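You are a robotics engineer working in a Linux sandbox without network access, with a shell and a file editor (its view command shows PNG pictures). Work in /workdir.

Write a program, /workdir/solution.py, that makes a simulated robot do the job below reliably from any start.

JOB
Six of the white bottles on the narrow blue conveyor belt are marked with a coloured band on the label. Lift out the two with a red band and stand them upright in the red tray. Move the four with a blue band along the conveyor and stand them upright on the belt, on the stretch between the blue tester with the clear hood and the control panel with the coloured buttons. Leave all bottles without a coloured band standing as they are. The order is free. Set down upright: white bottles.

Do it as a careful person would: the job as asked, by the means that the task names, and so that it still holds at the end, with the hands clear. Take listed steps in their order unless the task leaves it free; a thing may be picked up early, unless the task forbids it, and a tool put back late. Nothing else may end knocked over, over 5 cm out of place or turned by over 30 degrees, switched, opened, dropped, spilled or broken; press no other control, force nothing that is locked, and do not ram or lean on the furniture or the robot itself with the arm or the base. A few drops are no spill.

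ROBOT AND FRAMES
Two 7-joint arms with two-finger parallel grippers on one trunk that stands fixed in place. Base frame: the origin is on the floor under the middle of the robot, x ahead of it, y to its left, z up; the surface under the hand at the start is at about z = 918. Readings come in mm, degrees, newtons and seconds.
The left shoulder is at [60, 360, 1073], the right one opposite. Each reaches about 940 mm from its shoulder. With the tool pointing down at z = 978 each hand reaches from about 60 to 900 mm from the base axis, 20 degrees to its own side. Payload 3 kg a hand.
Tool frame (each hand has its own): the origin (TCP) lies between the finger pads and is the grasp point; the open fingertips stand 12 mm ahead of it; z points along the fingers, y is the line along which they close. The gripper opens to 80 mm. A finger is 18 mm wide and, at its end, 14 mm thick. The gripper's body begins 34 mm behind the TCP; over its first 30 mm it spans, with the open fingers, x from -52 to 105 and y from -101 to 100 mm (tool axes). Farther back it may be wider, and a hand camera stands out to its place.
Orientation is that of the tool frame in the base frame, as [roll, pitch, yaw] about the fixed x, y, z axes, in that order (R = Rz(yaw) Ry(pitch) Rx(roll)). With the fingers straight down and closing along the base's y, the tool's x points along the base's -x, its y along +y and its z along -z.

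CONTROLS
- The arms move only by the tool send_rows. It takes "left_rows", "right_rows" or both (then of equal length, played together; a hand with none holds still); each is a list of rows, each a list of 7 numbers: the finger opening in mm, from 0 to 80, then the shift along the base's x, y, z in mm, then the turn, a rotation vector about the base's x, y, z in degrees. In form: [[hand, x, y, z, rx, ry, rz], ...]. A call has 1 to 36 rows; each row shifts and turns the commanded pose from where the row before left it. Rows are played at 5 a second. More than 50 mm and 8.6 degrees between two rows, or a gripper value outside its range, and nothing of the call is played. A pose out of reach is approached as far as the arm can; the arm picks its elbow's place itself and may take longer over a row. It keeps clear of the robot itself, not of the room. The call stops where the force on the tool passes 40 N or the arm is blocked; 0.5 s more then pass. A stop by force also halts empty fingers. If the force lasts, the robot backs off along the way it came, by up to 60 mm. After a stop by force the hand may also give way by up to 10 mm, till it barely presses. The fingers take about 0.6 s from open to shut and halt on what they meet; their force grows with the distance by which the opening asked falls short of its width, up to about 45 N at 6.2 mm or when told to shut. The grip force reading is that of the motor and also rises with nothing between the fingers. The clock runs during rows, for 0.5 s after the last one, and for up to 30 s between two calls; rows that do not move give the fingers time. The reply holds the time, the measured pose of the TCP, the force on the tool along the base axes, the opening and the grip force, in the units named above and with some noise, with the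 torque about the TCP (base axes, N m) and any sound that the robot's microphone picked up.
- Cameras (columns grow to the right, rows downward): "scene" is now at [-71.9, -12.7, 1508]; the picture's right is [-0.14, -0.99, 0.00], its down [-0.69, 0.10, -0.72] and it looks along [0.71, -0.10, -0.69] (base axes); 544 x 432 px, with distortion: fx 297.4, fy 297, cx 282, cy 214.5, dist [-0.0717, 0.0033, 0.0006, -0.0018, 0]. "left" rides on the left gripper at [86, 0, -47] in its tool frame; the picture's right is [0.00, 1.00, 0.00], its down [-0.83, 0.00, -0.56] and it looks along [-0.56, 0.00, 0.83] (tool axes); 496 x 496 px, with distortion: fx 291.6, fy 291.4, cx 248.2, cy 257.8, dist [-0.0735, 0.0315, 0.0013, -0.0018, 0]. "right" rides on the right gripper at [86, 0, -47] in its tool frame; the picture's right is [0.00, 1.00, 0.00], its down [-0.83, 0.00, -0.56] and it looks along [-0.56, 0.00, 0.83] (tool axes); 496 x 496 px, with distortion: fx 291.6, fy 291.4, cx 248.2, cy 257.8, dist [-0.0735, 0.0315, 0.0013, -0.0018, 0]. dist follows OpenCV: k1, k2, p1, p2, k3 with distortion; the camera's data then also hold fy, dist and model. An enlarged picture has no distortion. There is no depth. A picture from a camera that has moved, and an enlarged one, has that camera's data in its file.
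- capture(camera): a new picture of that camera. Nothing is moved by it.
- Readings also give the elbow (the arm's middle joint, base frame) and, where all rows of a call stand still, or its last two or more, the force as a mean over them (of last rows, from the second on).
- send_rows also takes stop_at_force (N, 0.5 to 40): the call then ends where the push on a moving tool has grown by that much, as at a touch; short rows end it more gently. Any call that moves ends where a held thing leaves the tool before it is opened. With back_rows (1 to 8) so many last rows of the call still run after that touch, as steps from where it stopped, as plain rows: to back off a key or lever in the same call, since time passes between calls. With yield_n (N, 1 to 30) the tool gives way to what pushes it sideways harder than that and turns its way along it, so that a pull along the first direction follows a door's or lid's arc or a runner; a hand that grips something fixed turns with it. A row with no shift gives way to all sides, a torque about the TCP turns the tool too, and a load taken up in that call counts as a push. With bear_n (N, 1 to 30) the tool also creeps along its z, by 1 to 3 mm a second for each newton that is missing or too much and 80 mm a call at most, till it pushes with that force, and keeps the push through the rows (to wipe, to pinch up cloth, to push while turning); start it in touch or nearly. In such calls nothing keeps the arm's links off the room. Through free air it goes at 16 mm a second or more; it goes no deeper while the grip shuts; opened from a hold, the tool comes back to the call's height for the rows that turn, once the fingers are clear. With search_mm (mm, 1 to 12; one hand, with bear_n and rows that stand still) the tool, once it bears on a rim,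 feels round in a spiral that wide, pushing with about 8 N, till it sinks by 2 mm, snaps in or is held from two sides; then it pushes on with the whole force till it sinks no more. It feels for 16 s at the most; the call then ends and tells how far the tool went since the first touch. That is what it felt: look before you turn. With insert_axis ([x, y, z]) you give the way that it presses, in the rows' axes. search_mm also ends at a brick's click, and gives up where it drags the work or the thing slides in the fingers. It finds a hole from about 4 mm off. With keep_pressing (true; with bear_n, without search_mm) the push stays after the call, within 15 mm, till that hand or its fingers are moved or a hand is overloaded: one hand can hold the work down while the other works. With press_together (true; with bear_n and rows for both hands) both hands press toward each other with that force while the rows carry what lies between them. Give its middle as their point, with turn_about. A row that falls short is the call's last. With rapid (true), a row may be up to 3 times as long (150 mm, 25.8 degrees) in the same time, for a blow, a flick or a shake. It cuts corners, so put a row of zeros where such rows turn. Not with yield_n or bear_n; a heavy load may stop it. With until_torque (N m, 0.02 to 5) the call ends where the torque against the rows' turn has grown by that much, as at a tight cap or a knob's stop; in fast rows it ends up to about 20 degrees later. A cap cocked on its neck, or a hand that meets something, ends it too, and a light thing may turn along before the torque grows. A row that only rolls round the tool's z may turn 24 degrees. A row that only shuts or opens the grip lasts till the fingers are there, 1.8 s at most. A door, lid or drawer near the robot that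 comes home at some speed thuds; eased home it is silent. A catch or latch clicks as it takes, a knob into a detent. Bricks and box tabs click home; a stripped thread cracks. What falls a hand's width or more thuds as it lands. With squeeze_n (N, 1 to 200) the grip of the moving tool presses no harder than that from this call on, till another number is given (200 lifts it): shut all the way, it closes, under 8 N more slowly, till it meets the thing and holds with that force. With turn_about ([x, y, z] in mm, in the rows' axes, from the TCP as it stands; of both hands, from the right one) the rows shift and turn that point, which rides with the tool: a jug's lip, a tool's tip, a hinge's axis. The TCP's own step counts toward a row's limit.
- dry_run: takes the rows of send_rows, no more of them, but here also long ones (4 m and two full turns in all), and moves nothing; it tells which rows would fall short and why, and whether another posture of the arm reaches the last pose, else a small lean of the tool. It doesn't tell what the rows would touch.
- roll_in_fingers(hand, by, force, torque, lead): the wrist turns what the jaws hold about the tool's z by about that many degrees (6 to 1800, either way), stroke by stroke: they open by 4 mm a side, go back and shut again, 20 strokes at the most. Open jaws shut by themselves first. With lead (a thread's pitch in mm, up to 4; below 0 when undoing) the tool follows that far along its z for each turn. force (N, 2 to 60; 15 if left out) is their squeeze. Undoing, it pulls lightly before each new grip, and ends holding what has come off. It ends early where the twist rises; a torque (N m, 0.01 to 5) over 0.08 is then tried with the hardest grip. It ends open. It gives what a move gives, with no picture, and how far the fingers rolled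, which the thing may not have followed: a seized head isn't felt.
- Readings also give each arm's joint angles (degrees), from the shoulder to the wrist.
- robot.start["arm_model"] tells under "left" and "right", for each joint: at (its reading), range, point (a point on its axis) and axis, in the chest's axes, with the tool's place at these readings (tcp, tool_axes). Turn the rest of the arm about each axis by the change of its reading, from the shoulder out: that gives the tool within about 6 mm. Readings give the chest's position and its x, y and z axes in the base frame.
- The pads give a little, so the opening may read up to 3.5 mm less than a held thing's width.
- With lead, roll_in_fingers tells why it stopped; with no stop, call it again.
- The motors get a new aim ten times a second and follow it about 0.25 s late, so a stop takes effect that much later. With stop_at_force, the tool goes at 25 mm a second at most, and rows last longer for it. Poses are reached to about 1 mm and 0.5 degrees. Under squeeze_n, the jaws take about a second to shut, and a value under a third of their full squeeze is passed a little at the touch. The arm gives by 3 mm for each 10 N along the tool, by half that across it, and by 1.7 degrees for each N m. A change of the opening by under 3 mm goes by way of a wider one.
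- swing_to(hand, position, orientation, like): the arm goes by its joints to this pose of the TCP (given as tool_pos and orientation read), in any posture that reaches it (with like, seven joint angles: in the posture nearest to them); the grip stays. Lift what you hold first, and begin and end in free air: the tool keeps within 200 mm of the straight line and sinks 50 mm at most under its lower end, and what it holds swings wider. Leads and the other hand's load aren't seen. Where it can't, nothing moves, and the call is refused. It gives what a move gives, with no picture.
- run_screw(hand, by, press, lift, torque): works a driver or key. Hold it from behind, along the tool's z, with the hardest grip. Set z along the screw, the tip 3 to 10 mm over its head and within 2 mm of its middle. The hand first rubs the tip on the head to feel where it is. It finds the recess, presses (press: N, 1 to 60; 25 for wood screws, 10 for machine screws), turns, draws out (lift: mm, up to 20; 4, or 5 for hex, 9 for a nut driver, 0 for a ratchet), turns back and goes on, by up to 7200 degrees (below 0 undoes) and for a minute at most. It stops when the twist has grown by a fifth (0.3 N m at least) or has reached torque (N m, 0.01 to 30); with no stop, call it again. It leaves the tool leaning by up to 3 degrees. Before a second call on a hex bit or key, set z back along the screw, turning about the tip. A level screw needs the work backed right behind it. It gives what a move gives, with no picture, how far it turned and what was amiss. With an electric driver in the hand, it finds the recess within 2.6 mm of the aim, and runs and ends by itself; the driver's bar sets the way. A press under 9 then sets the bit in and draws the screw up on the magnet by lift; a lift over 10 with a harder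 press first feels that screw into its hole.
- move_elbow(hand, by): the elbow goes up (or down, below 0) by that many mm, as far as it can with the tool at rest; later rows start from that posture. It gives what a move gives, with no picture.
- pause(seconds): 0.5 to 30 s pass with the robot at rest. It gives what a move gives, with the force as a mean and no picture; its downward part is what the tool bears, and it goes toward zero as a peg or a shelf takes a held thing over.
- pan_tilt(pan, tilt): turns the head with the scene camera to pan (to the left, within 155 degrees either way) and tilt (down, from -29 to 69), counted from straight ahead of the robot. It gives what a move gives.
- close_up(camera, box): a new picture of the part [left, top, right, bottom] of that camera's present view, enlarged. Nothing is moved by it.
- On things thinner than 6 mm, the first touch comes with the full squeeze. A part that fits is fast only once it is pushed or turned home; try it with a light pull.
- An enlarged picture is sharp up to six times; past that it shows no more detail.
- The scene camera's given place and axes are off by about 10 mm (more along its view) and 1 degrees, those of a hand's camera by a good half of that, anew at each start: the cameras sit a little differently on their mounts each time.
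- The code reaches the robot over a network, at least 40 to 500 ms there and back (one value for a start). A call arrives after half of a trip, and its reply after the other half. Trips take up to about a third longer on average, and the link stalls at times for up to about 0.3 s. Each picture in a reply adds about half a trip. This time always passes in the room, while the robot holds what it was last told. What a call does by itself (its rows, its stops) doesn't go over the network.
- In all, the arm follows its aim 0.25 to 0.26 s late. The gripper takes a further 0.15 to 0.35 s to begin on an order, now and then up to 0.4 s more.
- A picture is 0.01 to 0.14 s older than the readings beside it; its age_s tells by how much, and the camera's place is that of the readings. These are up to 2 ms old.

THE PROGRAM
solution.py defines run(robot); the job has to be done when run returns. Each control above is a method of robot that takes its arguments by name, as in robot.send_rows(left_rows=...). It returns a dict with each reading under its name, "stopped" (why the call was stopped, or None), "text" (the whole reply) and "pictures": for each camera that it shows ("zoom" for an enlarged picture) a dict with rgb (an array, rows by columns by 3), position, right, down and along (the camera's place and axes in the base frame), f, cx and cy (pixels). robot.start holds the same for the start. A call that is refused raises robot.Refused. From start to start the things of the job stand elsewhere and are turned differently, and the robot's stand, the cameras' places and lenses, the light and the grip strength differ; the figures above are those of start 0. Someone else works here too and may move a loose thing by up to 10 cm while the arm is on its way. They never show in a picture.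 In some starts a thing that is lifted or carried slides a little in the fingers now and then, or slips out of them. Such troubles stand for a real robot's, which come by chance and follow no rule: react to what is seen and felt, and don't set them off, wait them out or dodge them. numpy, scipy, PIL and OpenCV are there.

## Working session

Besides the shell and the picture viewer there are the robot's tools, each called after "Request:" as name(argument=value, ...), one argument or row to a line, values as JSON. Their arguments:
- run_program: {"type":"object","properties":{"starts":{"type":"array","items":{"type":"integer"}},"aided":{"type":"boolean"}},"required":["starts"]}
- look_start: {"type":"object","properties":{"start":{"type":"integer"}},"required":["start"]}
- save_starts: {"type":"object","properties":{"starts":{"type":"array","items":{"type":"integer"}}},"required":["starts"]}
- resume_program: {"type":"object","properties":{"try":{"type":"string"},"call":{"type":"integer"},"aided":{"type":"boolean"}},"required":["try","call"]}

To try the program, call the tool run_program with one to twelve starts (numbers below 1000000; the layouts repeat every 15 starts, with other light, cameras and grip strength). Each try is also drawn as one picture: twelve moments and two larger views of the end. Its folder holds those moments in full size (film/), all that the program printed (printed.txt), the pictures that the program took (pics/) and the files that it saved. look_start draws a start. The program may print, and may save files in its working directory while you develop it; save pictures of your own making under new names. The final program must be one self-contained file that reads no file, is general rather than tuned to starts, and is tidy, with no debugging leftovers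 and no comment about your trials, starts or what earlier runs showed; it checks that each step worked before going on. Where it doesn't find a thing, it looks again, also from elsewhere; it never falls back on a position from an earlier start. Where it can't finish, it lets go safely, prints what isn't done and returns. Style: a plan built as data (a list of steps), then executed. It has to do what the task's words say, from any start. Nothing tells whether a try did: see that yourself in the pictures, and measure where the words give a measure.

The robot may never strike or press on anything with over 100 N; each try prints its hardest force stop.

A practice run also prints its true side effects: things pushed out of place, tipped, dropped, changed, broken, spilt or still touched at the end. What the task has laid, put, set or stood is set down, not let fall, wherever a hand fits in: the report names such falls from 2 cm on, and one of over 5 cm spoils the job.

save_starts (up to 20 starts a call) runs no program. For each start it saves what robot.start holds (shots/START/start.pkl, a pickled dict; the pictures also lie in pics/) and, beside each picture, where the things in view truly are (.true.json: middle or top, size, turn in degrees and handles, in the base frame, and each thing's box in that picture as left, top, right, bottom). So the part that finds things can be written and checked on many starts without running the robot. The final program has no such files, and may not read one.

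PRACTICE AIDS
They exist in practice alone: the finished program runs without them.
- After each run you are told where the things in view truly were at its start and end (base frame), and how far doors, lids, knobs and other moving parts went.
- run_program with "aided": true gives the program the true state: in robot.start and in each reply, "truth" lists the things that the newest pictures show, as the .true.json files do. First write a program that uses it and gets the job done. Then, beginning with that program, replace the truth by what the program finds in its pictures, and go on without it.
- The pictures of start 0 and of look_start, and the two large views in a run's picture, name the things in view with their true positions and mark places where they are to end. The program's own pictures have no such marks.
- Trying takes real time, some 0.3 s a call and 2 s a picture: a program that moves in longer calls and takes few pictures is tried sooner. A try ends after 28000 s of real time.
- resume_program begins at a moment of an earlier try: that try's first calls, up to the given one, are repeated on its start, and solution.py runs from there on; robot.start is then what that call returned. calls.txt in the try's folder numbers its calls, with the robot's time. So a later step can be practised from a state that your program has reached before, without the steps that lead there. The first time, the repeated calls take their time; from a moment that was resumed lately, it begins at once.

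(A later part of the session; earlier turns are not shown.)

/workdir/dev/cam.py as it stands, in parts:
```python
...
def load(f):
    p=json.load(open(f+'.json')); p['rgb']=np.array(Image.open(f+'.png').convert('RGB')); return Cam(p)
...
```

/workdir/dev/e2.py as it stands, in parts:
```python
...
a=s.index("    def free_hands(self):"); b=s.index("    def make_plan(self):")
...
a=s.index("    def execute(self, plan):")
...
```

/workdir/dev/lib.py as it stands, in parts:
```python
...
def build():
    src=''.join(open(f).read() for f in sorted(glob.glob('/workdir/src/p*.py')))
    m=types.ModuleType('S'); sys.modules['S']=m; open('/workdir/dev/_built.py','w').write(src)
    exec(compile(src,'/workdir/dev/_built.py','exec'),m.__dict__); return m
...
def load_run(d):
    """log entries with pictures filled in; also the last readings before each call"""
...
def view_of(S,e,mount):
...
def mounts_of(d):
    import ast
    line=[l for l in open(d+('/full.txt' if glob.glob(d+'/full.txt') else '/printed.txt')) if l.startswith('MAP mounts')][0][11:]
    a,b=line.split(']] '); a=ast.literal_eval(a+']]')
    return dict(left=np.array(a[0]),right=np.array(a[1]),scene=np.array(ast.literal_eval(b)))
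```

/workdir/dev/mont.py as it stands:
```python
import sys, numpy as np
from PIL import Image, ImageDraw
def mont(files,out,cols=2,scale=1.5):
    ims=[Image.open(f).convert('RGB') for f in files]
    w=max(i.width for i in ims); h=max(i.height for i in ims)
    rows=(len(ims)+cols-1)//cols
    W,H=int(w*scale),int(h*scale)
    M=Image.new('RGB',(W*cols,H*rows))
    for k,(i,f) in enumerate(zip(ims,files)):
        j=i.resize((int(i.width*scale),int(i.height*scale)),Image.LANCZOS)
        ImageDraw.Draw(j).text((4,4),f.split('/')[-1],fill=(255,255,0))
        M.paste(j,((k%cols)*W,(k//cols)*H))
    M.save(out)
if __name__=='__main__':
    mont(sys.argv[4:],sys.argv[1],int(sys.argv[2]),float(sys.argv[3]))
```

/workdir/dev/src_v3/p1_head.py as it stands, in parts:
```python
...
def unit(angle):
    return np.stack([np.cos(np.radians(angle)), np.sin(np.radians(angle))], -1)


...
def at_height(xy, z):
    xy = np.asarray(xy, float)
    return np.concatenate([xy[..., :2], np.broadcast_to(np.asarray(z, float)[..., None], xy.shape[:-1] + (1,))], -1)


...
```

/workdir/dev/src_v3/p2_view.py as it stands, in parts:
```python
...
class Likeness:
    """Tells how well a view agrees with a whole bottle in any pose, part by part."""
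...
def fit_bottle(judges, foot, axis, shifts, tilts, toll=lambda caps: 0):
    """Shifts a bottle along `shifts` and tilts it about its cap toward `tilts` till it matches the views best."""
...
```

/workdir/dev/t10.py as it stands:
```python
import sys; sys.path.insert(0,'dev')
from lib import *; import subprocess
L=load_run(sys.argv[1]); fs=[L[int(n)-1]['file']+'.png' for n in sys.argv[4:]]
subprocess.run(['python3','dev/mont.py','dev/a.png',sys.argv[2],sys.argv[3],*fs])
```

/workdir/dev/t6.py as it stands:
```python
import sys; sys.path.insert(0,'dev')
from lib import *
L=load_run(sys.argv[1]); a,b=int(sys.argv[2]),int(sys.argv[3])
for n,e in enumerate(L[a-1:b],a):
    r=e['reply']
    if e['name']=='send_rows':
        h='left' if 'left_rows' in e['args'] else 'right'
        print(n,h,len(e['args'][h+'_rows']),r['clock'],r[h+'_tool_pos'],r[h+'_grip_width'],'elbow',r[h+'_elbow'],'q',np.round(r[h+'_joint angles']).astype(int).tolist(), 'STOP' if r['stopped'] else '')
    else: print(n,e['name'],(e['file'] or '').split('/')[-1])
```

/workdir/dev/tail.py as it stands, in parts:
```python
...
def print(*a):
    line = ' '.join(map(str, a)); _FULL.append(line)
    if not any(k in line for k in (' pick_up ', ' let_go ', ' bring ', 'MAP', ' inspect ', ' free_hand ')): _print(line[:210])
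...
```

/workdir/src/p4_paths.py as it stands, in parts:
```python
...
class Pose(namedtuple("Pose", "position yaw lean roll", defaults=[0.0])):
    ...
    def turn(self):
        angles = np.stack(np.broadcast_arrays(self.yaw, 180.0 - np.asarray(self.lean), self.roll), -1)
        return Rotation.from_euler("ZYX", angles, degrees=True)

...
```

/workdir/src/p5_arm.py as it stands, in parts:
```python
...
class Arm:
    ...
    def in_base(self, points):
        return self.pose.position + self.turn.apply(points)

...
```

Request:
run_program(
  starts=[53,54,55,56,57,58,59,60],
  aided=true,
)

```text
start 53: the program ran to its end; ended at 475 s after 301 calls; force stops 0; side effects: none; picture: runs/016_start53/film.png
truly, at the start (base frame, mm): reject bottle middle [770.0, 278.0, 966.0], turned 90.0 degrees; red reject tray top [437.0, 98.0, 921.0], turned -13.0 degrees; reject bottle middle [709.0, 29.0, 964.0], turned 97.0 degrees; sample bottle middle [831.0, 125.0, 964.0], turned 111.0 degrees; belt's infeed stretch top [770.0, -230.0, 920.0], turned 0.0 degrees; sample bottle middle [770.0, 143.0, 966.0], turned -90.0 degrees; sample bottle middle [770.0, 233.0, 966.0], turned 180.0 degrees; sample bottle middle [770.0, 368.0, 966.0], turned 0.0 degrees; gold cap middle [546.0, 421.0, 1011.0], turned -89.0 degrees; gold cap middle [604.0, 418.0, 1011.0], turned -96.0 degrees; white bottle middle [546.0, 421.0, 968.0], turned -89.0 degrees; gold cap middle [709.0, 29.0, 1007.0], turned 97.0 degrees; gold cap middle [665.0, 418.0, 1011.0], turned -113.0 degrees; gold cap middle [547.0, 501.0, 1011.0], turned -103.0 degrees; white bottle middle [604.0, 418.0, 968.0], turned -96.0 degrees; speed dial middle [645.0, -475.0, 986.0], turned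 to 45.0 degrees (shut 0.0, open 90.0)
truly, at the end (base frame, mm): reject bottle middle [480.0, 89.0, 968.0], turned 90.0 degrees; reject bottle middle [395.0, 107.0, 968.0], turned 97.0 degrees; sample bottle middle [769.0, -267.0, 966.0], turned 110.0 degrees; belt's infeed stretch top [770.0, -230.0, 920.0], turned 0.0 degrees; sample bottle middle [770.0, -340.0, 966.0], turned -89.0 degrees; sample bottle middle [768.0, -193.0, 966.0], turned 180.0 degrees; sample bottle middle [768.0, -117.0, 966.0], turned 30.0 degrees; gold cap middle [546.0, 578.0, 1011.0], turned -87.0 degrees; gold cap middle [547.0, 501.0, 1011.0], turned -103.0 degrees; gold cap middle [546.0, 421.0, 1011.0], turned -89.0 degrees; stop button middle [557.0, -530.0, 982.0], slid to -0.0 (shut 0.0, open 4.0); jog button middle [557.0, -595.0, 982.0], slid to -0.0 (shut 0.0, open 4.0); white bottle middle [546.0, 578.0, 968.0], turned -87.0 degrees; start button middle [557.0, -465.0, 982.0], slid to -0.0 (shut 0.0, open 4.0); white bottle middle [547.0, 501.0, 968.0], turned -103.0 degrees; gold cap middle [605.0, 502.0, 1011.0], turned -70.0 degrees
truly, parts that move: speed dial turns from 0 (shut) to 90 (open) degrees: 45 at the start, 45 to 45 on the way, 45 at the end; stop button slides from 0 (shut) to 4 (open) mm: -0 at the start, -0 to -0 on the way, -0 at the end; jog button slides from 0 (shut) to 4 (open) mm: -0 at the start, -0 to -0 on the way, -0 at the end; start button slides from 0 (shut) to 4 (open) mm: -0 at the start, -0 to -0 on the way, -0 at the end; test button slides from 0 (shut) to 4 (open) mm: -0 at the start, -0 to -0 on the way, -0 at the end; stop gate turns from 0 (shut) to 90 (open) degrees: 0 at the start, 0 to 0 on the way, 0 at the end; direction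 switch turns from 0 (shut) to 90 (open) degrees: 0 at the start, 0 to 0 on the way, 0 at the end; left table drawer slides from 0 (shut) to 300 (open) mm: 0 at the start, 0 to 0 on the way, 0 at the end
      #139 HANG slide/off/tilt [15.0, -3.5, -0.5, 3.0, -3.1] shares [0.91, 0.67, 0.94, 0.93, 0.58] at [728.0, -135.0, 1020.0]
  #139 t=232.6 hold_upright right@[727.5, -134.8, 1019.9] w=27.6 [769.0, -266.0]
      #143 HANG slide/off/tilt [15.0, -3.5, -1.0, -0.1, 0.0] shares [0.94, 0.62, 0.96, 0.93, 0.55] at [674.0, -129.0, 1034.0]
END 301

start 54: the program ran to its end; ended at 413 s after 275 calls; force stops 0; side effects: none; picture: runs/016_start54/film.png
truly, at the start (base frame, mm): reject bottle middle [770.0, 228.0, 966.0], turned 90.0 degrees; red reject tray top [443.0, -228.0, 921.0], turned 54.0 degrees; reject bottle middle [713.0, 62.0, 964.0], turned -20.0 degrees; sample bottle middle [819.0, -12.0, 964.0], turned -175.0 degrees; belt's infeed stretch top [770.0, -280.0, 920.0], turned 0.0 degrees; sample bottle middle [770.0, 93.0, 966.0], turned -90.0 degrees; sample bottle middle [770.0, 183.0, 966.0], turned 180.0 degrees; sample bottle middle [770.0, 318.0, 966.0], turned 0.0 degrees; gold cap middle [546.0, 371.0, 1011.0], turned -89.0 degrees; gold cap middle [604.0, 368.0, 1011.0], turned -96.0 degrees; red reject tray middle [443.0, -228.0, 935.0], turned 54.0 degrees; white bottle middle [546.0, 371.0, 968.0], turned -89.0 degrees; white bottle middle [604.0, 368.0, 968.0], turned -96.0 degrees; gold cap middle [665.0, 368.0, 1011.0], turned -113.0 degrees; gold cap middle [547.0, 451.0, 1011.0], turned -103.0 degrees; gold cap middle [605.0, 452.0, 1011.0], turned -70.0 degrees
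truly, at the end (base frame, mm): reject bottle middle [470.0, -198.0, 968.0], turned 89.0 degrees; red reject tray top [443.0, -228.0, 921.0], turned 54.0 degrees; reject bottle middle [421.0, -266.0, 968.0], turned -20.0 degrees; sample bottle middle [766.0, -387.0, 966.0], turned 177.0 degrees; belt's infeed stretch top [770.0, -280.0, 920.0], turned 0.0 degrees; sample bottle middle [767.0, -317.0, 966.0], turned -97.0 degrees; sample bottle middle [769.0, -242.0, 966.0], turned 179.0 degrees; sample bottle middle [768.0, -169.0, 966.0], turned 37.0 degrees; gold cap middle [546.0, 528.0, 1011.0], turned -87.0 degrees; gold cap middle [547.0, 451.0, 1011.0], turned -103.0 degrees; start button middle [557.0, -515.0, 982.0], slid to -0.0 (shut 0.0, open 4.0); stop button middle [557.0, -580.0, 982.0], slid to -0.0 (shut 0.0, open 4.0); white bottle middle [546.0, 528.0, 968.0], turned -87.0 degrees; gold cap middle [604.0, 532.0, 1011.0], turned -112.0 degrees; gold cap middle [546.0, 371.0, 1011.0], turned -89.0 degrees; jog button middle [557.0, -645.0, 982.0], slid to -0.0 (shut 0.0, open 4.0)
truly, parts that move: start button slides from 0 (shut) to 4 (open) mm: -0 at the start, -0 to -0 on the way, -0 at the end; stop button slides from 0 (shut) to 4 (open) mm: -0 at the start, -0 to -0 on the way, -0 at the end; jog button slides from 0 (shut) to 4 (open) mm: -0 at the start, -0 to -0 on the way, -0 at the end; test button slides from 0 (shut) to 4 (open) mm: -0 at the start, -0 to -0 on the way, -0 at the end; speed dial turns from 0 (shut) to 90 (open) degrees: 45 at the start, 45 to 45 on the way, 45 at the end; stop gate turns from 0 (shut) to 90 (open) degrees: 0 at the start, 0 to 0 on the way, 0 at the end; direction switch turns from 0 (shut) to 90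 (open) degrees: 0 at the start, 0 to 0 on the way, 0 at the end; counter reset button slides from 0 (shut) to 4 (open) mm: -0 at the start, -0 to -0 on the way, -0 at the end
END 275

start 55: the program ran to its end; ended at 417 s after 272 calls; force stops 0; side effects: none; picture: runs/016_start55/film.png
truly, at the start (base frame, mm): reject bottle middle [820.0, 228.0, 966.0], turned 90.0 degrees; red reject tray top [550.0, -183.0, 921.0], turned 25.0 degrees; reject bottle middle [773.0, 59.0, 964.0], turned 82.0 degrees; sample bottle middle [820.0, -52.0, 966.0], turned -39.0 degrees; belt's infeed stretch top [820.0, -280.0, 920.0], turned 0.0 degrees; sample bottle middle [820.0, 93.0, 966.0], turned -90.0 degrees; sample bottle middle [820.0, 183.0, 966.0], turned 180.0 degrees; sample bottle middle [820.0, 318.0, 966.0], turned 0.0 degrees; red reject tray middle [550.0, -183.0, 935.0], turned 25.0 degrees; gold cap middle [596.0, 371.0, 1011.0], turned -89.0 degrees; gold cap middle [654.0, 368.0, 1011.0], turned -96.0 degrees; gold cap middle [597.0, 451.0, 1011.0], turned -103.0 degrees; white bottle middle [596.0, 371.0, 968.0], turned -89.0 degrees; gold cap middle [655.0, 452.0, 1011.0], turned -70.0 degrees; white bottle middle [654.0, 368.0, 968.0], turned -96.0 degrees; white bottle middle [597.0, 451.0, 968.0], turned -103.0 degrees
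truly, at the end (base frame, mm): reject bottle middle [588.0, -166.0, 968.0], turned 98.0 degrees; red reject tray top [550.0, -183.0, 921.0], turned 25.0 degrees; reject bottle middle [510.0, -201.0, 968.0], turned 82.0 degrees; sample bottle middle [820.0, -383.0, 966.0], turned -54.0 degrees; belt's infeed stretch top [820.0, -280.0, 920.0], turned 0.0 degrees; sample bottle middle [820.0, -313.0, 966.0], turned -75.0 degrees; sample bottle middle [819.0, -240.0, 966.0], turned 158.0 degrees; sample bottle middle [819.0, -170.0, 966.0], turned 15.0 degrees; gold cap middle [596.0, 528.0, 1011.0], turned -87.0 degrees; gold cap middle [597.0, 451.0, 1011.0], turned -103.0 degrees; start button middle [607.0, -515.0, 982.0], slid to -0.0 (shut 0.0, open 4.0); stop button middle [607.0, -580.0, 982.0], slid to -0.0 (shut 0.0, open 4.0); white bottle middle [596.0, 528.0, 968.0], turned -87.0 degrees; gold cap middle [596.0, 371.0, 1011.0], turned -89.0 degrees; white bottle middle [597.0, 451.0, 968.0], turned -103.0 degrees; jog button middle [607.0, -645.0, 982.0], slid to -0.0 (shut 0.0, open 4.0)
truly, parts that move: start button slides from 0 (shut) to 4 (open) mm: -0 at the start, -0 to -0 on the way, -0 at the end; stop button slides from 0 (shut) to 4 (open) mm: -0 at the start, -0 to -0 on the way, -0 at the end; jog button slides from 0 (shut) to 4 (open) mm: -0 at the start, -0 to -0 on the way, -0 at the end; test button slides from 0 (shut) to 4 (open) mm: -0 at the start, -0 to -0 on the way, -0 at the end; speed dial turns from 0 (shut) to 90 (open) degrees: 45 at the start, 45 to 45 on the way, 45 at the end; stop gate turns from 0 (shut) to 90 (open) degrees: 0 at the start, 0 to 0 on the way, 0 at the end; direction switch turns from 0 (shut) to 90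 (open) degrees: 0 at the start, 0 to 0 on the way, 0 at the end; tester hood turns from 0 (shut) to 95 (open) degrees: -0 at the start, -0 to -0 on the way, -0 at the end
END 272

start 56: the program ran to its end; ended at 477 s after 278 calls; force stops 0; side effects: none; picture: runs/016_start56/film.png
truly, at the start (base frame, mm): reject bottle middle [770.0, 228.0, 966.0], turned 90.0 degrees; red reject tray top [471.0, -73.0, 921.0], turned 96.0 degrees; reject bottle middle [770.0, 48.0, 966.0], turned 0.0 degrees; sample bottle middle [780.0, -34.0, 966.0], turned 28.0 degrees; belt's infeed stretch top [770.0, -280.0, 920.0], turned 0.0 degrees; sample bottle middle [770.0, 93.0, 966.0], turned -90.0 degrees; sample bottle middle [770.0, 183.0, 966.0], turned 180.0 degrees; sample bottle middle [770.0, 318.0, 966.0], turned 0.0 degrees; gold cap middle [604.0, 368.0, 1011.0], turned -96.0 degrees; gold cap middle [546.0, 371.0, 1011.0], turned -89.0 degrees; gold cap middle [665.0, 368.0, 1011.0], turned -113.0 degrees; white bottle middle [604.0, 368.0, 968.0], turned -96.0 degrees; white bottle middle [546.0, 371.0, 968.0], turned -89.0 degrees; white bottle middle [665.0, 368.0, 968.0], turned -113.0 degrees; gold cap middle [605.0, 452.0, 1011.0], turned -70.0 degrees; gold cap middle [547.0, 451.0, 1011.0], turned -103.0 degrees
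truly, at the end (base frame, mm): reject bottle middle [478.0, -116.0, 968.0], turned 91.0 degrees; red reject tray top [471.0, -73.0, 921.0], turned 96.0 degrees; reject bottle middle [467.0, -29.0, 968.0], turned 0.0 degrees; sample bottle middle [771.0, -386.0, 966.0], turned 29.0 degrees; belt's infeed stretch top [770.0, -280.0, 920.0], turned 0.0 degrees; sample bottle middle [773.0, -317.0, 966.0], turned -90.0 degrees; sample bottle middle [770.0, -243.0, 966.0], turned -179.0 degrees; sample bottle middle [769.0, -168.0, 966.0], turned 42.0 degrees; gold cap middle [546.0, 528.0, 1011.0], turned -87.0 degrees; gold cap middle [547.0, 451.0, 1011.0], turned -103.0 degrees; start button middle [557.0, -515.0, 982.0], slid to -0.0 (shut 0.0, open 4.0); stop button middle [557.0, -580.0, 982.0], slid to -0.0 (shut 0.0, open 4.0); white bottle middle [546.0, 528.0, 968.0], turned -87.0 degrees; gold cap middle [546.0, 371.0, 1011.0], turned -89.0 degrees; gold cap middle [604.0, 532.0, 1011.0], turned -112.0 degrees; jog button middle [557.0, -645.0, 982.0], slid to -0.0 (shut 0.0, open 4.0)
truly, parts that move: start button slides from 0 (shut) to 4 (open) mm: -0 at the start, -0 to -0 on the way, -0 at the end; stop button slides from 0 (shut) to 4 (open) mm: -0 at the start, -0 to -0 on the way, -0 at the end; jog button slides from 0 (shut) to 4 (open) mm: -0 at the start, -0 to -0 on the way, -0 at the end; test button slides from 0 (shut) to 4 (open) mm: -0 at the start, -0 to -0 on the way, -0 at the end; speed dial turns from 0 (shut) to 90 (open) degrees: 45 at the start, 45 to 45 on the way, 45 at the end; stop gate turns from 0 (shut) to 90 (open) degrees: 0 at the start, 0 to 0 on the way, 0 at the end; direction switch turns from 0 (shut) to 90 (open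) degrees: 0 at the start, 0 to 0 on the way, 0 at the end; tester hood turns from 0 (shut) to 95 (open) degrees: -0 at the start, -0 to -0 on the way, -0 at the end
      #220 HANG slide/off/tilt [12.5, -1.0, 0.5, -9.1, -2.9] shares [0.93, 0.38, 0.86, 0.97, 0.62] at [682.0, 254.0, 1021.0]
  #220 t=376.7 hold_upright left@[681.5, 253.8, 1021.2] w=27.4 [670.0, 20.0]
      #224 HANG slide/off/tilt [12.5, -3.5, -0.5, -0.1, -0.5] shares [0.97, 0.35, 0.88, 0.98, 0.66] at [672.0, 228.0, 1031.0]
END 278

start 57: the program ran to its end; ended at 567 s after 331 calls; force stops 0; side effects: none; picture: runs/016_start57/film.png
truly, at the start (base frame, mm): reject bottle middle [770.0, 228.0, 966.0], turned 90.0 degrees; red reject tray top [412.0, -238.0, 921.0], turned -134.0 degrees; reject bottle middle [770.0, 48.0, 966.0], turned 0.0 degrees; sample bottle middle [711.0, 34.0, 964.0], turned -62.0 degrees; belt's infeed stretch top [770.0, -280.0, 920.0], turned 0.0 degrees; sample bottle middle [770.0, 93.0, 966.0], turned -90.0 degrees; sample bottle middle [770.0, 183.0, 966.0], turned 180.0 degrees; sample bottle middle [770.0, 318.0, 966.0], turned 0.0 degrees; red reject tray middle [412.0, -238.0, 935.0], turned -134.0 degrees; gold cap middle [546.0, 528.0, 1011.0], turned -87.0 degrees; white bottle middle [546.0, 528.0, 968.0], turned -87.0 degrees; gold cap middle [711.0, 34.0, 1007.0], turned -62.0 degrees; gold cap middle [604.0, 532.0, 1011.0], turned -112.0 degrees; gold cap middle [547.0, 451.0, 1011.0], turned -103.0 degrees; batch record sheet middle [600.0, 685.0, 918.0], its own corners [[547.0, 759.0, 918.0], [548.0, 611.0, 918.0], [652.0, 611.0, 918.0], [652.0, 759.0, 918.0]], 100% lying open; white bottle middle [604.0, 532.0,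 968.0], turned -112.0 degrees
truly, at the end (base frame, mm): reject bottle middle [442.0, -209.0, 968.0], turned 90.0 degrees; red reject tray top [412.0, -238.0, 921.0], turned -134.0 degrees; reject bottle middle [384.0, -270.0, 968.0], turned 1.0 degrees; sample bottle middle [770.0, -383.0, 966.0], turned -61.0 degrees; belt's infeed stretch top [770.0, -280.0, 920.0], turned 0.0 degrees; sample bottle middle [771.0, -313.0, 966.0], turned -90.0 degrees; sample bottle middle [767.0, -239.0, 966.0], turned 66.0 degrees; sample bottle middle [767.0, -168.0, 966.0], turned 37.0 degrees; gold cap middle [546.0, 528.0, 1011.0], turned -87.0 degrees; gold cap middle [547.0, 451.0, 1011.0], turned -103.0 degrees; start button middle [557.0, -515.0, 982.0], slid to -0.0 (shut 0.0, open 4.0); stop button middle [557.0, -580.0, 982.0], slid to -0.0 (shut 0.0, open 4.0); white bottle middle [546.0, 528.0, 968.0], turned -87.0 degrees; gold cap middle [604.0, 532.0, 1011.0], turned -112.0 degrees; gold cap middle [546.0, 371.0, 1011.0], turned -89.0 degrees; gold cap middle [384.0, -270.0, 1011.0], turned 1.0 degrees
truly, parts that move: start button slides from 0 (shut) to 4 (open) mm: -0 at the start, -0 to -0 on the way, -0 at the end; stop button slides from 0 (shut) to 4 (open) mm: -0 at the start, -0 to -0 on the way, -0 at the end; jog button slides from 0 (shut) to 4 (open) mm: -0 at the start, -0 to -0 on the way, -0 at the end; test button slides from 0 (shut) to 4 (open) mm: -0 at the start, -0 to -0 on the way, -0 at the end; speed dial turns from 0 (shut) to 90 (open) degrees: 45 at the start, 45 to 45 on the way, 45 at the end; stop gate turns from 0 (shut) to 90 (open) degrees: 0 at the start, 0 to 0 on the way, 0 at the end; direction switch turns from 0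 (shut) to 90 (open) degrees: 0 at the start, 0 to 0 on the way, 0 at the end; tester hood turns from 0 (shut) to 95 (open) degrees: -0 at the start, -0 to -0 on the way, -0 at the end
      #178 HANG slide/off/tilt [3.5, 2.5, 0.5, 46.9, 14.3] shares [0.97, 0.51, 0.61, 0.68, 0.55] at [769.0, -241.0, 1021.0]
  #178 t=303.7 hold_upright right@[769.4, -241.0, 1020.9] w=27.1 [769.0, -239.0]
      #182 HANG slide/off/tilt [-1.0, -0.5, 0.5, 4.8, -21.2] shares [1.0, 0.04, 0.76, 0.67, 0.53] at [765.0, -238.0, 1020.0]
bring: the bottle met no surface
      #184 HANG slide/off/tilt [10.5, -4.5, 2.5, 23.8, 12.6] shares [0.73, 0.78, 0.75, 0.51, 0.44] at [764.0, -238.0, 998.0]
  #184 t=313.9 hold_upright right@[763.5, -238.2, 997.9] w=27.1 None
      #187 stop: stopped in row 22 (right hand): the arm was blocked (forearm on something outside); the commanded pose is now the measured one | [668.0, -234.7, 1035.2] w=27.4 F=[0.6, 0.0, -1.1]
setting down: right arm stopped in row 22 (right hand): the arm was blocked (forearm on something outside); the commanded pose is now the measured one
  #190 t=325.9 search blue
  #194 t=340.5 find_fallen blue [689.0, -237.0, 936.0]
  #198 t=347.1 stand_up fallen blue mid=[691.6, -238.2, 935.5] head=141 up=0.00
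END 331

start 58: the program ran to its end; ended at 426 s after 263 calls; force stops 0; side effects: none; picture: runs/016_start58/film.png
truly, at the start (base frame, mm): reject bottle middle [770.0, 228.0, 966.0], turned 90.0 degrees; red reject tray top [362.0, 76.0, 921.0], turned 159.0 degrees; reject bottle middle [764.0, -6.0, 966.0], turned 131.0 degrees; sample bottle middle [700.0, 37.0, 964.0], turned -80.0 degrees; belt's infeed stretch top [770.0, -280.0, 920.0], turned 0.0 degrees; sample bottle middle [781.0, 68.0, 966.0], turned -110.0 degrees; sample bottle middle [770.0, 183.0, 966.0], turned 180.0 degrees; sample bottle middle [770.0, 318.0, 966.0], turned 0.0 degrees; gold cap middle [604.0, 368.0, 1011.0], turned -96.0 degrees; gold cap middle [546.0, 371.0, 1011.0], turned -89.0 degrees; gold cap middle [665.0, 368.0, 1011.0], turned -113.0 degrees; gold cap middle [605.0, 452.0, 1011.0], turned -70.0 degrees; gold cap middle [547.0, 451.0, 1011.0], turned -103.0 degrees; gold cap middle [666.0, 450.0, 1011.0], turned -90.0 degrees; white bottle middle [604.0, 368.0, 968.0], turned -96.0 degrees; white bottle middle [546.0, 371.0, 968.0], turned -89.0 degrees
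truly, at the end (base frame, mm): reject bottle middle [401.0, 61.0, 968.0], turned 90.0 degrees; red reject tray top [362.0, 76.0, 921.0], turned 159.0 degrees; reject bottle middle [320.0, 92.0, 968.0], turned 131.0 degrees; sample bottle middle [772.0, -388.0, 966.0], turned -79.0 degrees; belt's infeed stretch top [770.0, -280.0, 920.0], turned 0.0 degrees; sample bottle middle [771.0, -315.0, 966.0], turned -147.0 degrees; sample bottle middle [772.0, -243.0, 966.0], turned -173.0 degrees; sample bottle middle [769.0, -168.0, 966.0], turned 45.0 degrees; gold cap middle [546.0, 528.0, 1011.0], turned -87.0 degrees; gold cap middle [547.0, 451.0, 1011.0], turned -103.0 degrees; start button middle [557.0, -515.0, 982.0], slid to -0.0 (shut 0.0, open 4.0); stop button middle [557.0, -580.0, 982.0], slid to -0.0 (shut 0.0, open 4.0); white bottle middle [546.0, 528.0, 968.0], turned -87.0 degrees; gold cap middle [604.0, 532.0, 1011.0], turned -112.0 degrees; gold cap middle [546.0, 371.0, 1011.0], turned -89.0 degrees; jog button middle [557.0, -645.0, 982.0], slid to -0.0 (shut 0.0, open 4.0)
truly, parts that move: start button slides from 0 (shut) to 4 (open) mm: -0 at the start, -0 to -0 on the way, -0 at the end; stop button slides from 0 (shut) to 4 (open) mm: -0 at the start, -0 to -0 on the way, -0 at the end; jog button slides from 0 (shut) to 4 (open) mm: -0 at the start, -0 to -0 on the way, -0 at the end; test button slides from 0 (shut) to 4 (open) mm: -0 at the start, -0 to -0 on the way, -0 at the end; speed dial turns from 0 (shut) to 90 (open) degrees: 45 at the start, 45 to 45 on the way, 45 at the end; stop gate turns from 0 (shut) to 90 (open) degrees: 0 at the start, 0 to 0 on the way, 0 at the end; direction switch turns from 0 (shut) to 90 (open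) degrees: 0 at the start, 0 to 0 on the way, 0 at the end; inspection lamp switch turns from 0 (shut) to 90 (open) degrees: 0 at the start, 0 to 0 on the way, 0 at the end
END 263

start 59: the program ran to its end; ended at 525 s after 300 calls; force stops 0; side effects: none; picture: runs/016_start59/film.png
truly, at the start (base frame, mm): reject bottle middle [770.0, 228.0, 966.0], turned 90.0 degrees; red reject tray top [396.0, -17.0, 921.0], turned -29.0 degrees; reject bottle middle [770.0, 48.0, 966.0], turned 0.0 degrees; sample bottle middle [712.0, -22.0, 964.0], turned 126.0 degrees; belt's infeed stretch top [770.0, -280.0, 920.0], turned 0.0 degrees; sample bottle middle [770.0, 93.0, 966.0], turned -90.0 degrees; sample bottle middle [770.0, 183.0, 966.0], turned 180.0 degrees; sample bottle middle [770.0, 318.0, 966.0], turned 0.0 degrees; gold cap middle [546.0, 371.0, 1011.0], turned -89.0 degrees; gold cap middle [604.0, 368.0, 1011.0], turned -96.0 degrees; gold cap middle [547.0, 451.0, 1011.0], turned -103.0 degrees; gold cap middle [665.0, 368.0, 1011.0], turned -113.0 degrees; white bottle middle [546.0, 371.0, 968.0], turned -89.0 degrees; gold cap middle [605.0, 452.0, 1011.0], turned -70.0 degrees; white bottle middle [604.0, 368.0, 968.0], turned -96.0 degrees; gold cap middle [666.0, 450.0, 1011.0], turned -90.0 degrees
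truly, at the end (base frame, mm): reject bottle middle [430.0, -37.0, 968.0], turned 91.0 degrees; red reject tray top [396.0, -17.0, 921.0], turned -29.0 degrees; reject bottle middle [356.0, 4.0, 968.0], turned -5.0 degrees; sample bottle middle [769.0, -387.0, 966.0], turned 121.0 degrees; belt's infeed stretch top [770.0, -280.0, 920.0], turned 0.0 degrees; sample bottle middle [768.0, -313.0, 966.0], turned -89.0 degrees; sample bottle middle [769.0, -240.0, 966.0], turned 172.0 degrees; sample bottle middle [768.0, -169.0, 966.0], turned 45.0 degrees; gold cap middle [546.0, 528.0, 1011.0], turned -87.0 degrees; gold cap middle [547.0, 451.0, 1011.0], turned -103.0 degrees; start button middle [557.0, -515.0, 982.0], slid to -0.0 (shut 0.0, open 4.0); stop button middle [557.0, -580.0, 982.0], slid to -0.0 (shut 0.0, open 4.0); white bottle middle [546.0, 528.0, 968.0], turned -87.0 degrees; gold cap middle [604.0, 532.0, 1011.0], turned -112.0 degrees; gold cap middle [546.0, 371.0, 1011.0], turned -89.0 degrees; jog button middle [557.0, -645.0, 982.0], slid to -0.0 (shut 0.0, open 4.0)
truly, parts that move: start button slides from 0 (shut) to 4 (open) mm: -0 at the start, -0 to -0 on the way, -0 at the end; stop button slides from 0 (shut) to 4 (open) mm: -0 at the start, -0 to -0 on the way, -0 at the end; jog button slides from 0 (shut) to 4 (open) mm: -0 at the start, -0 to -0 on the way, -0 at the end; test button slides from 0 (shut) to 4 (open) mm: -0 at the start, -0 to -0 on the way, -0 at the end; speed dial turns from 0 (shut) to 90 (open) degrees: 45 at the start, 45 to 45 on the way, 45 at the end; stop gate turns from 0 (shut) to 90 (open) degrees: 0 at the start, 0 to 0 on the way, 0 at the end; direction switch turns from 0 (shut) to 90 (open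) degrees: 0 at the start, 0 to 0 on the way, 0 at the end; tester hood turns from 0 (shut) to 95 (open) degrees: -0 at the start, -0 to -0 on the way, -0 at the end
      #44 HANG slide/off/tilt [12.5, 1.0, 1.5, 1.4, -3.5] shares [0.94, 0.62, 0.94, 0.92, 0.53] at [723.0, -131.0, 1018.0]
  #44 t=102.6 hold_upright right@[723.0, -130.8, 1018.5] w=27.1 [769.0, -386.0]
      #48 HANG slide/off/tilt [12.0, 0.5, -0.0, -0.5, -0.5] shares [0.93, 0.6, 0.97, 0.93, 0.6] at [669.0, -121.0, 1031.0]
      #86 HANG slide/off/tilt [13.0, -0.5, 0.5, 2.5, -5.6] shares [0.91, 0.75, 0.97, 0.96, 0.6] at [704.0, -34.0, 1020.0]
  #86 t=174.3 hold_upright left@[704.0, -34.4, 1020.2] w=27.2 [356.0, 4.0]
      #90 HANG slide/off/tilt [13.5, 0.5, -0.5, 0.9, 0.0] shares [0.92, 0.75, 0.96, 0.96, 0.59] at [671.0, -20.0, 1032.0]
END 300

start 60: the program ran to its end; ended at 428 s after 263 calls; force stops 0; side effects: none; picture: runs/016_start60/film.png
truly, at the start (base frame, mm): reject bottle middle [720.0, 178.0, 966.0], turned 90.0 degrees; red reject tray top [249.0, -150.0, 921.0], turned -96.0 degrees; reject bottle middle [714.0, -106.0, 966.0], turned 177.0 degrees; sample bottle middle [723.0, -27.0, 966.0], turned 120.0 degrees; belt's infeed stretch top [720.0, -330.0, 920.0], turned 0.0 degrees; sample bottle middle [720.0, 43.0, 966.0], turned -90.0 degrees; sample bottle middle [720.0, 133.0, 966.0], turned 180.0 degrees; sample bottle middle [720.0, 268.0, 966.0], turned 0.0 degrees; gold cap middle [496.0, 321.0, 1011.0], turned -89.0 degrees; gold cap middle [554.0, 318.0, 1011.0], turned -96.0 degrees; gold cap middle [615.0, 318.0, 1011.0], turned -113.0 degrees; white bottle middle [496.0, 321.0, 968.0], turned -89.0 degrees; white bottle middle [554.0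, 318.0, 968.0], turned -96.0 degrees; gold cap middle [497.0, 401.0, 1011.0], turned -103.0 degrees; gold cap middle [555.0, 402.0, 1011.0], turned -70.0 degrees; white bottle middle [615.0, 318.0, 968.0], turned -113.0 degrees
truly, at the end (base frame, mm): reject bottle middle [240.0, -107.0, 968.0], turned 90.0 degrees; red reject tray top [249.0, -150.0, 921.0], turned -97.0 degrees; reject bottle middle [242.0, -188.0, 968.0], turned 177.0 degrees; sample bottle middle [719.0, -434.0, 966.0], turned 120.0 degrees; belt's infeed stretch top [720.0, -330.0, 920.0], turned 0.0 degrees; sample bottle middle [716.0, -364.0, 966.0], turned -120.0 degrees; sample bottle middle [720.0, -291.0, 966.0], turned -172.0 degrees; sample bottle middle [719.0, -220.0, 966.0], turned 45.0 degrees; gold cap middle [496.0, 478.0, 1011.0], turned -87.0 degrees; start button middle [507.0, -565.0, 982.0], slid to -0.0 (shut 0.0, open 4.0); gold cap middle [497.0, 401.0, 1011.0], turned -103.0 degrees; stop button middle [507.0, -630.0, 982.0], slid to -0.0 (shut 0.0, open 4.0); gold cap middle [554.0, 482.0, 1011.0], turned -112.0 degrees; white bottle middle [496.0, 478.0, 968.0], turned -87.0 degrees; jog button middle [507.0, -695.0, 982.0], slid to -0.0 (shut 0.0, open 4.0); gold cap middle [555.0, 402.0, 1011.0], turned -70.0 degrees
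truly, parts that move: start button slides from 0 (shut) to 4 (open) mm: -0 at the start, -0 to -0 on the way, -0 at the end; stop button slides from 0 (shut) to 4 (open) mm: -0 at the start, -0 to -0 on the way, -0 at the end; jog button slides from 0 (shut) to 4 (open) mm: -0 at the start, -0 to -0 on the way, -0 at the end; test button slides from 0 (shut) to 4 (open) mm: -0 at the start, -0 to -0 on the way, -0 at the end; speed dial turns from 0 (shut) to 90 (open) degrees: 45 at the start, 45 to 45 on the way, 45 at the end; stop gate turns from 0 (shut) to 90 (open) degrees: 0 at the start, 0 to 0 on the way, 0 at the end; direction switch turns from 0 (shut) to 90 (open) degrees: 0 at the start, 0 to 0 on the way, 0 at the end; tester hood turns from 0 (shut) to 95 (open) degrees: -0 at the start, -0 to -0 on the way, -0 at the end
      #39 left hand would fall short: row 22 (row 22: the arm would meet the other arm; short by 7.0 mm and 0.0 degrees; no clear posture reaches the last pose from here; it does with the tool turned by [-12.0,
END 263
```

```bash
cd /workdir; python3 dev/t6.py runs/016_start57 168 200 | cut -c1-150; cat dev/t11.py; python3 dev/t13.py runs/016_start57 | head; python3 dev/t10.py runs/016_start57 3 0.7 175 178 182 184 191 193
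```

```text
168 right 4 292.6 [669.3, -17.8, 1019.3] 27.8 elbow [311.3, -335.1, 1279.7] q [-9, 41, 53, 84, -33, 72, 77] 
169 right 12 295.7 [718.7, -116.4, 1020.5] 27.4 elbow [316.0, -370.3, 1276.1] q [-17, 41, 52, 82, -32, 73, 67] 
170 capture 191_right
171 capture 192_scene
172 close_up 193_zoom
173 right 7 299.4 [733.9, -168.2, 1020.4] 27.6 elbow [310.7, -389.9, 1280.1] q [-21, 40, 50, 83, -32, 72, 62] 
174 capture 195_right
175 capture 196_scene
176 close_up 197_zoom
177 right 9 303.7 [769.4, -241.0, 1020.9] 27.1 elbow [324.1, -405.9, 1261.3] q [-24, 44, 49, 76, -32, 75, 56] 
178 capture 199_right
179 dry_run 
180 right 3 305.9 [769.7, -238.9, 1032.7] 27.1 elbow [323.9, -405.0, 1265.6] q [-23, 44, 49, 74, -32, 76, 55] 
181 right 18 310.2 [765.0, -238.3, 1020.1] 27.1 elbow [257.5, -382.8, 1332.6] q [-19, 24, 30, 108, -91, 23, 113] 
182 capture 203_right
183 right 12 313.9 [763.5, -238.2, 997.9] 27.1 elbow [262.0, -383.7, 1324.6] q [-18, 26, 29, 108, -96, 23, 118] 
184 capture 205_right
185 dry_run 
186 right 6 316.7 [764.7, -237.4, 1028.9] 27.1 elbow [252.1, -383.6, 1337.5] q [-19, 23, 30, 108, -89, 23, 111] 
187 right 26 321.7 [668.0, -234.7, 1035.2] 27.4 elbow [245.5, -607.2, 1178.4] q [-68, 71, 93, 136, -144, 74, 118] STOP
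188 right 35 323.0 [669.3, -236.0, 1037.4] 27.4 elbow [246.8, -612.0, 1164.5] q [-68, 74, 94, 136, -145, 76, 117] STOP
189 right 3 324.5 [669.5, -235.9, 1037.6] 42.2 elbow [246.8, -612.0, 1164.5] q [-68, 74, 94, 136, -145, 76, 117] 
190 right 4 325.9 [669.3, -235.6, 1049.7] 42.2 elbow [246.4, -608.4, 1166.7] q [-68, 74, 95, 136, -144, 76, 116] 
191 right 22 331.1 [330.9, -541.1, 1220.7] 42.2 elbow [-47.8, -649.7, 1179.7] q [-120, 82, 141, 128, -46, 121, 24] 
192 swing_to 
193 right 15 340.5 [635.5, -243.4, 1151.3] 80.0 elbow [169.1, -352.9, 1384.7] q [-17, 5, 29, 101, -3, 74, 2] 
194 capture 217_right
195 right 8 343.5 [680.0, -233.0, 1107.2] 80.0 elbow [220.2, -353.6, 1357.8] q [-12, 15, 26, 95, -7, 72, 40] 
196 capture 219_right
197 right 12 347.1 [682.7, -243.7, 1107.4] 80.0 elbow [220.4, -364.5, 1355.8] q [-20, 16, 35, 95, -10, 72, -29] 
198 capture 221_right
199 dry_run 
200 right 18 353.3 [656.7, -208.2, 1012.6] 41.9 elbow [199.8, -345.2, 1368.8] q [-14, 12, 36, 121, -63, 46, -76] 
# true pose of the held bottle at each hand picture of aided runs
import sys; sys.path.insert(0,'dev')
from lib import *
from scipy.spatial.transform import Rotation as R
def held_truth(e,hand):
    T=e['reply'].get('truth'); last=e['last']
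    if not T: return None
    things=T['things'] if isinstance(T,dict) else T
    p=np.array(last[hand+'_tool_pos'])
    bs=[t for t in things if t['name'].endswith('bottle')]
    cs=[t for t in things if t['name']=='gold cap']
    if not bs: return None
    b=min(bs,key=lambda t:np.linalg.norm(np.array(t['centre'])-p+[0,0,45]))
    c=min(cs,key=lambda t:np.linalg.norm(np.array(t['centre'])-p)) if cs else None
    return b,c
if __name__=='__main__':
  for d in sys.argv[1:]:
    L=load_run(d)
    for n,e in enumerate(L,1):
        if e['name']=='capture' and e['args']['camera']!='scene':
            h=e['args']['camera']; last=e['last']
            if 20<last[h+'_grip_width']<31:
                r=held_truth(e,h)
                if r is None: print(n,'none'); continue
                b,c=r; p=np.array(last[h+'_tool_pos'])
                if abs(b['centre'][2]-p[2]+43)>4 or n<45: print(d[-7:],n,h,'mid-tcp',np.array(b['centre'])-p,'cap-tcp',c and np.array(c['centre'])-p,last[h+'_grip_width'],p, b if n<45 and d.endswith('47') else '')
start57 178 right est [ 2.5  2.   0.5 45.6 14.1] true [-1.1  1.4  0.8  0.   0. ] [0.96 0.51 0.62 0.68 0.55] lean -1 t=0.26
start57 182 right est [ -1.   -0.5   0.5   4.8 -21.2] true [ -1.9   0.4  -0.5 -42.8 -21.2] [1.   0.04 0.76 0.67 0.53] lean 47 t=0.22
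start57 184 right est [10.5 -4.5  2.5 23.8 12.6] true [ -2.1   0.9  -0.3 -42.8 -21.2] [0.73 0.78 0.75 0.51 0.44] lean 47 t=0.22
38
mean [2.64 1.71 0.8  2.88 0.41 0.93 0.66 0.96 0.86 0.53]
sd   [ 0.78  0.73  0.49 10.32  2.34  0.04  0.13  0.07  0.07  0.03]
min  [ 0.2  -0.94 -0.3  -0.96 -1.25  0.79  0.04  0.62  0.67  0.44]
max  [ 4.    3.19  1.88 47.6  14.15  1.    0.92  1.    0.96  0.61]Traceback (most recent call last):
  File "/workdir/dev/t10.py", line 3, in <module>
    L=load_run(sys.argv[1]); fs=[L[int(n)-1]['file']+'.png' for n in sys.argv[4:]]
                                 ~~~~~~~~~~~~~~~~~~~^~~~~~~
TypeError: unsupported operand type(s) for +: 'NoneType' and 'str'
```

```bash
cd /workdir; python3 dev/t10.py runs/016_start57 4 0.8 174 178 182 184
```

```text
(no output)
```

View /workdir/dev/a.png

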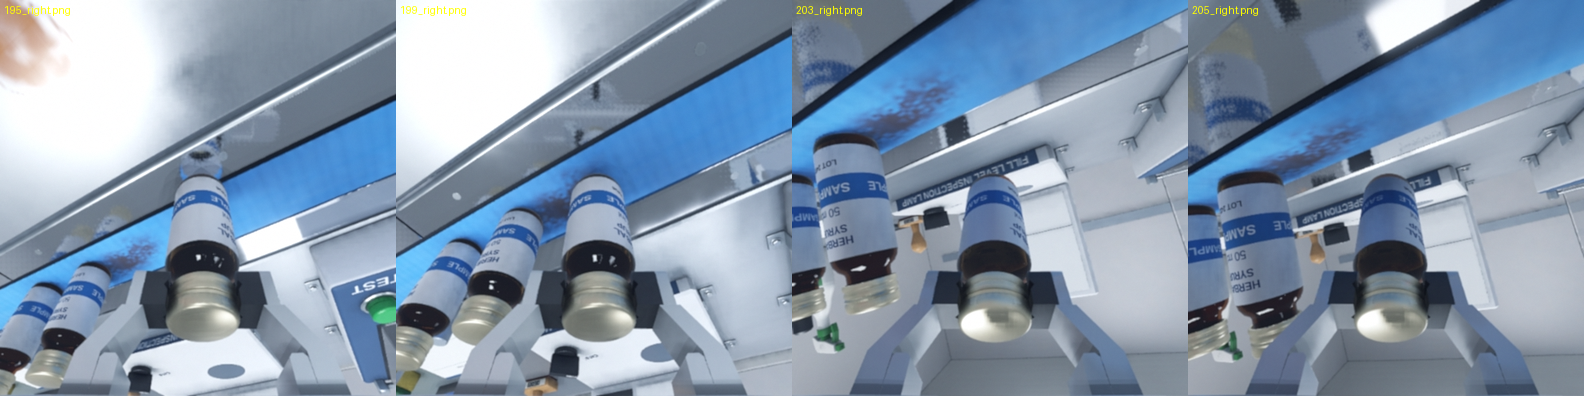

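```bash
cd /workdir; cat > dev/t18.py <<'E'
import sys; sys.path.insert(0,'dev')
from lib import *; S=build(); import cv2
d='runs/016_start57'; L=load_run(d); M=mounts_of(d)
print(L[184]['reply'])
out=[]
for n in (174,178,182):
    e=L[n-1]; v=view_of(S,e,M['right']); p=v.arm.pose; J=S.Likeness(v,'blue')
    if n==174: hang=v.arm.turn.inv().apply([[0,0,-88.],[0,0,1]])
    foot,ax=v.arm.in_base(hang[0]),v.arm.turn.apply(hang[1])
    flat=S.at_height(S.unit(np.array([p.yaw,p.yaw+90])),0.0)
    print(n,J(foot[None],ax[None]),S.fit_bottle([J],foot,ax,np.eye(3),flat)[1:])
    out.append(np.hstack([v.rgb[...,::-1]]+[cv2.cvtColor((J.colours[k]*255).astype(np.uint8),8) for k in ('paper','band','glass')])[100:380])
cv2.imwrite('dev/a.png',cv2.resize(np.vstack(out),None,fx=0.7,fy=0.7))
E
python3 dev/t18.py | cut -c1-700; python3 - <<'E'
import pickle
s=pickle.load(open('/workdir/runs/016_start57/start.pkl','rb'))
m=s['arm_model']['right']; print(m)
E
```

```text
{'stopped': None, 'text': 'every row is in reach', 'every row is in reach': '', 'truth': [{'name': 'reject bottle', 'centre': [770.0, 228.0, 966.0], 'size': [35.0, 35.0, 93.0], 'yaw': 90.0, 'tilt': 0, 'foot_top_z': [920.0, 1013.0]}, {'name': 'red reject tray', 'top': [412.0, -238.0, 921.0], 'size': [188.0, 128.0], 'yaw': -134.0}, {'name': 'reject bottle', 'centre': [385.0, -271.0, 968.0], 'size': [35.0, 35.0, 93.0], 'yaw': 0.0, 'tilt': 0, 'foot_top_z': [922.0, 1015.0]}, {'name': 'sample bottle', 'centre': [770.0, -383.0, 966.0], 'size': [35.0, 35.0, 93.0], 'yaw': -61.0, 'tilt': 0, 'foot_top_z': [920.0, 1013.0]}, {'name': "belt's infeed stretch", 'top': [770.0, -280.0, 920.0], 'size': [56.0, 
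174 [[0.88 0.45 0.85 0.55 0.48]] (array([ 0.04, -0.01,  1.  ]), array([[0.91, 0.6 , 0.96, 0.81, 0.54]], dtype=float32))
178 [[0.83 0.45 0.83 0.48 0.4 ]] (array([ 0.1 , -0.04,  0.99]), array([[0.9 , 0.62, 0.96, 0.82, 0.5 ]], dtype=float32))
182 [[0.78 0.59 0.72 0.54 0.3 ]] (array([-0.67,  0.15,  0.72]), array([[0.81, 0.63, 0.72, 0.71, 0.49]], dtype=float32))
{'at': [14.42, -9.07, 5.33, 117.74, 0.89, 71.3, 19.39], 'range': [[-164.0, 164.0], [-99.0, 99.0], [-164.0, 164.0], [6.0, 174.0], [-164.0, 164.0], [-33.0, 179.0], [-209.0, 119.0]], 'point': [[60.0, -360.0, 0.0], [60.0, -360.0, 0.0], [11.8, -372.4, 312.0], [88.4, -344.8, 325.0], [456.0, -214.0, 280.0], [456.0, -214.0, 280.0], [539.0, -184.8, 173.0]], 'axis': [[0.0, 0.0, 1.0], [-0.249, 0.9685, 0.0], [-0.1527, -0.0393, 0.9875], [-0.3367, 0.9415, -0.0146], [0.8934, 0.3145, -0.3207], [-0.3321, 0.9433, 0.0], [-0.0001, 0.0, -1.0]], 'slides': [False, False, False, False, False, False, False], 'tcp': [539.0, -184.8, 73.0], 'tool_axes': [[-1.0, 0.0, 0.0001], [0.0, 1.0, 0.0], [-0.0001, 0.0, -1.0]]}
```

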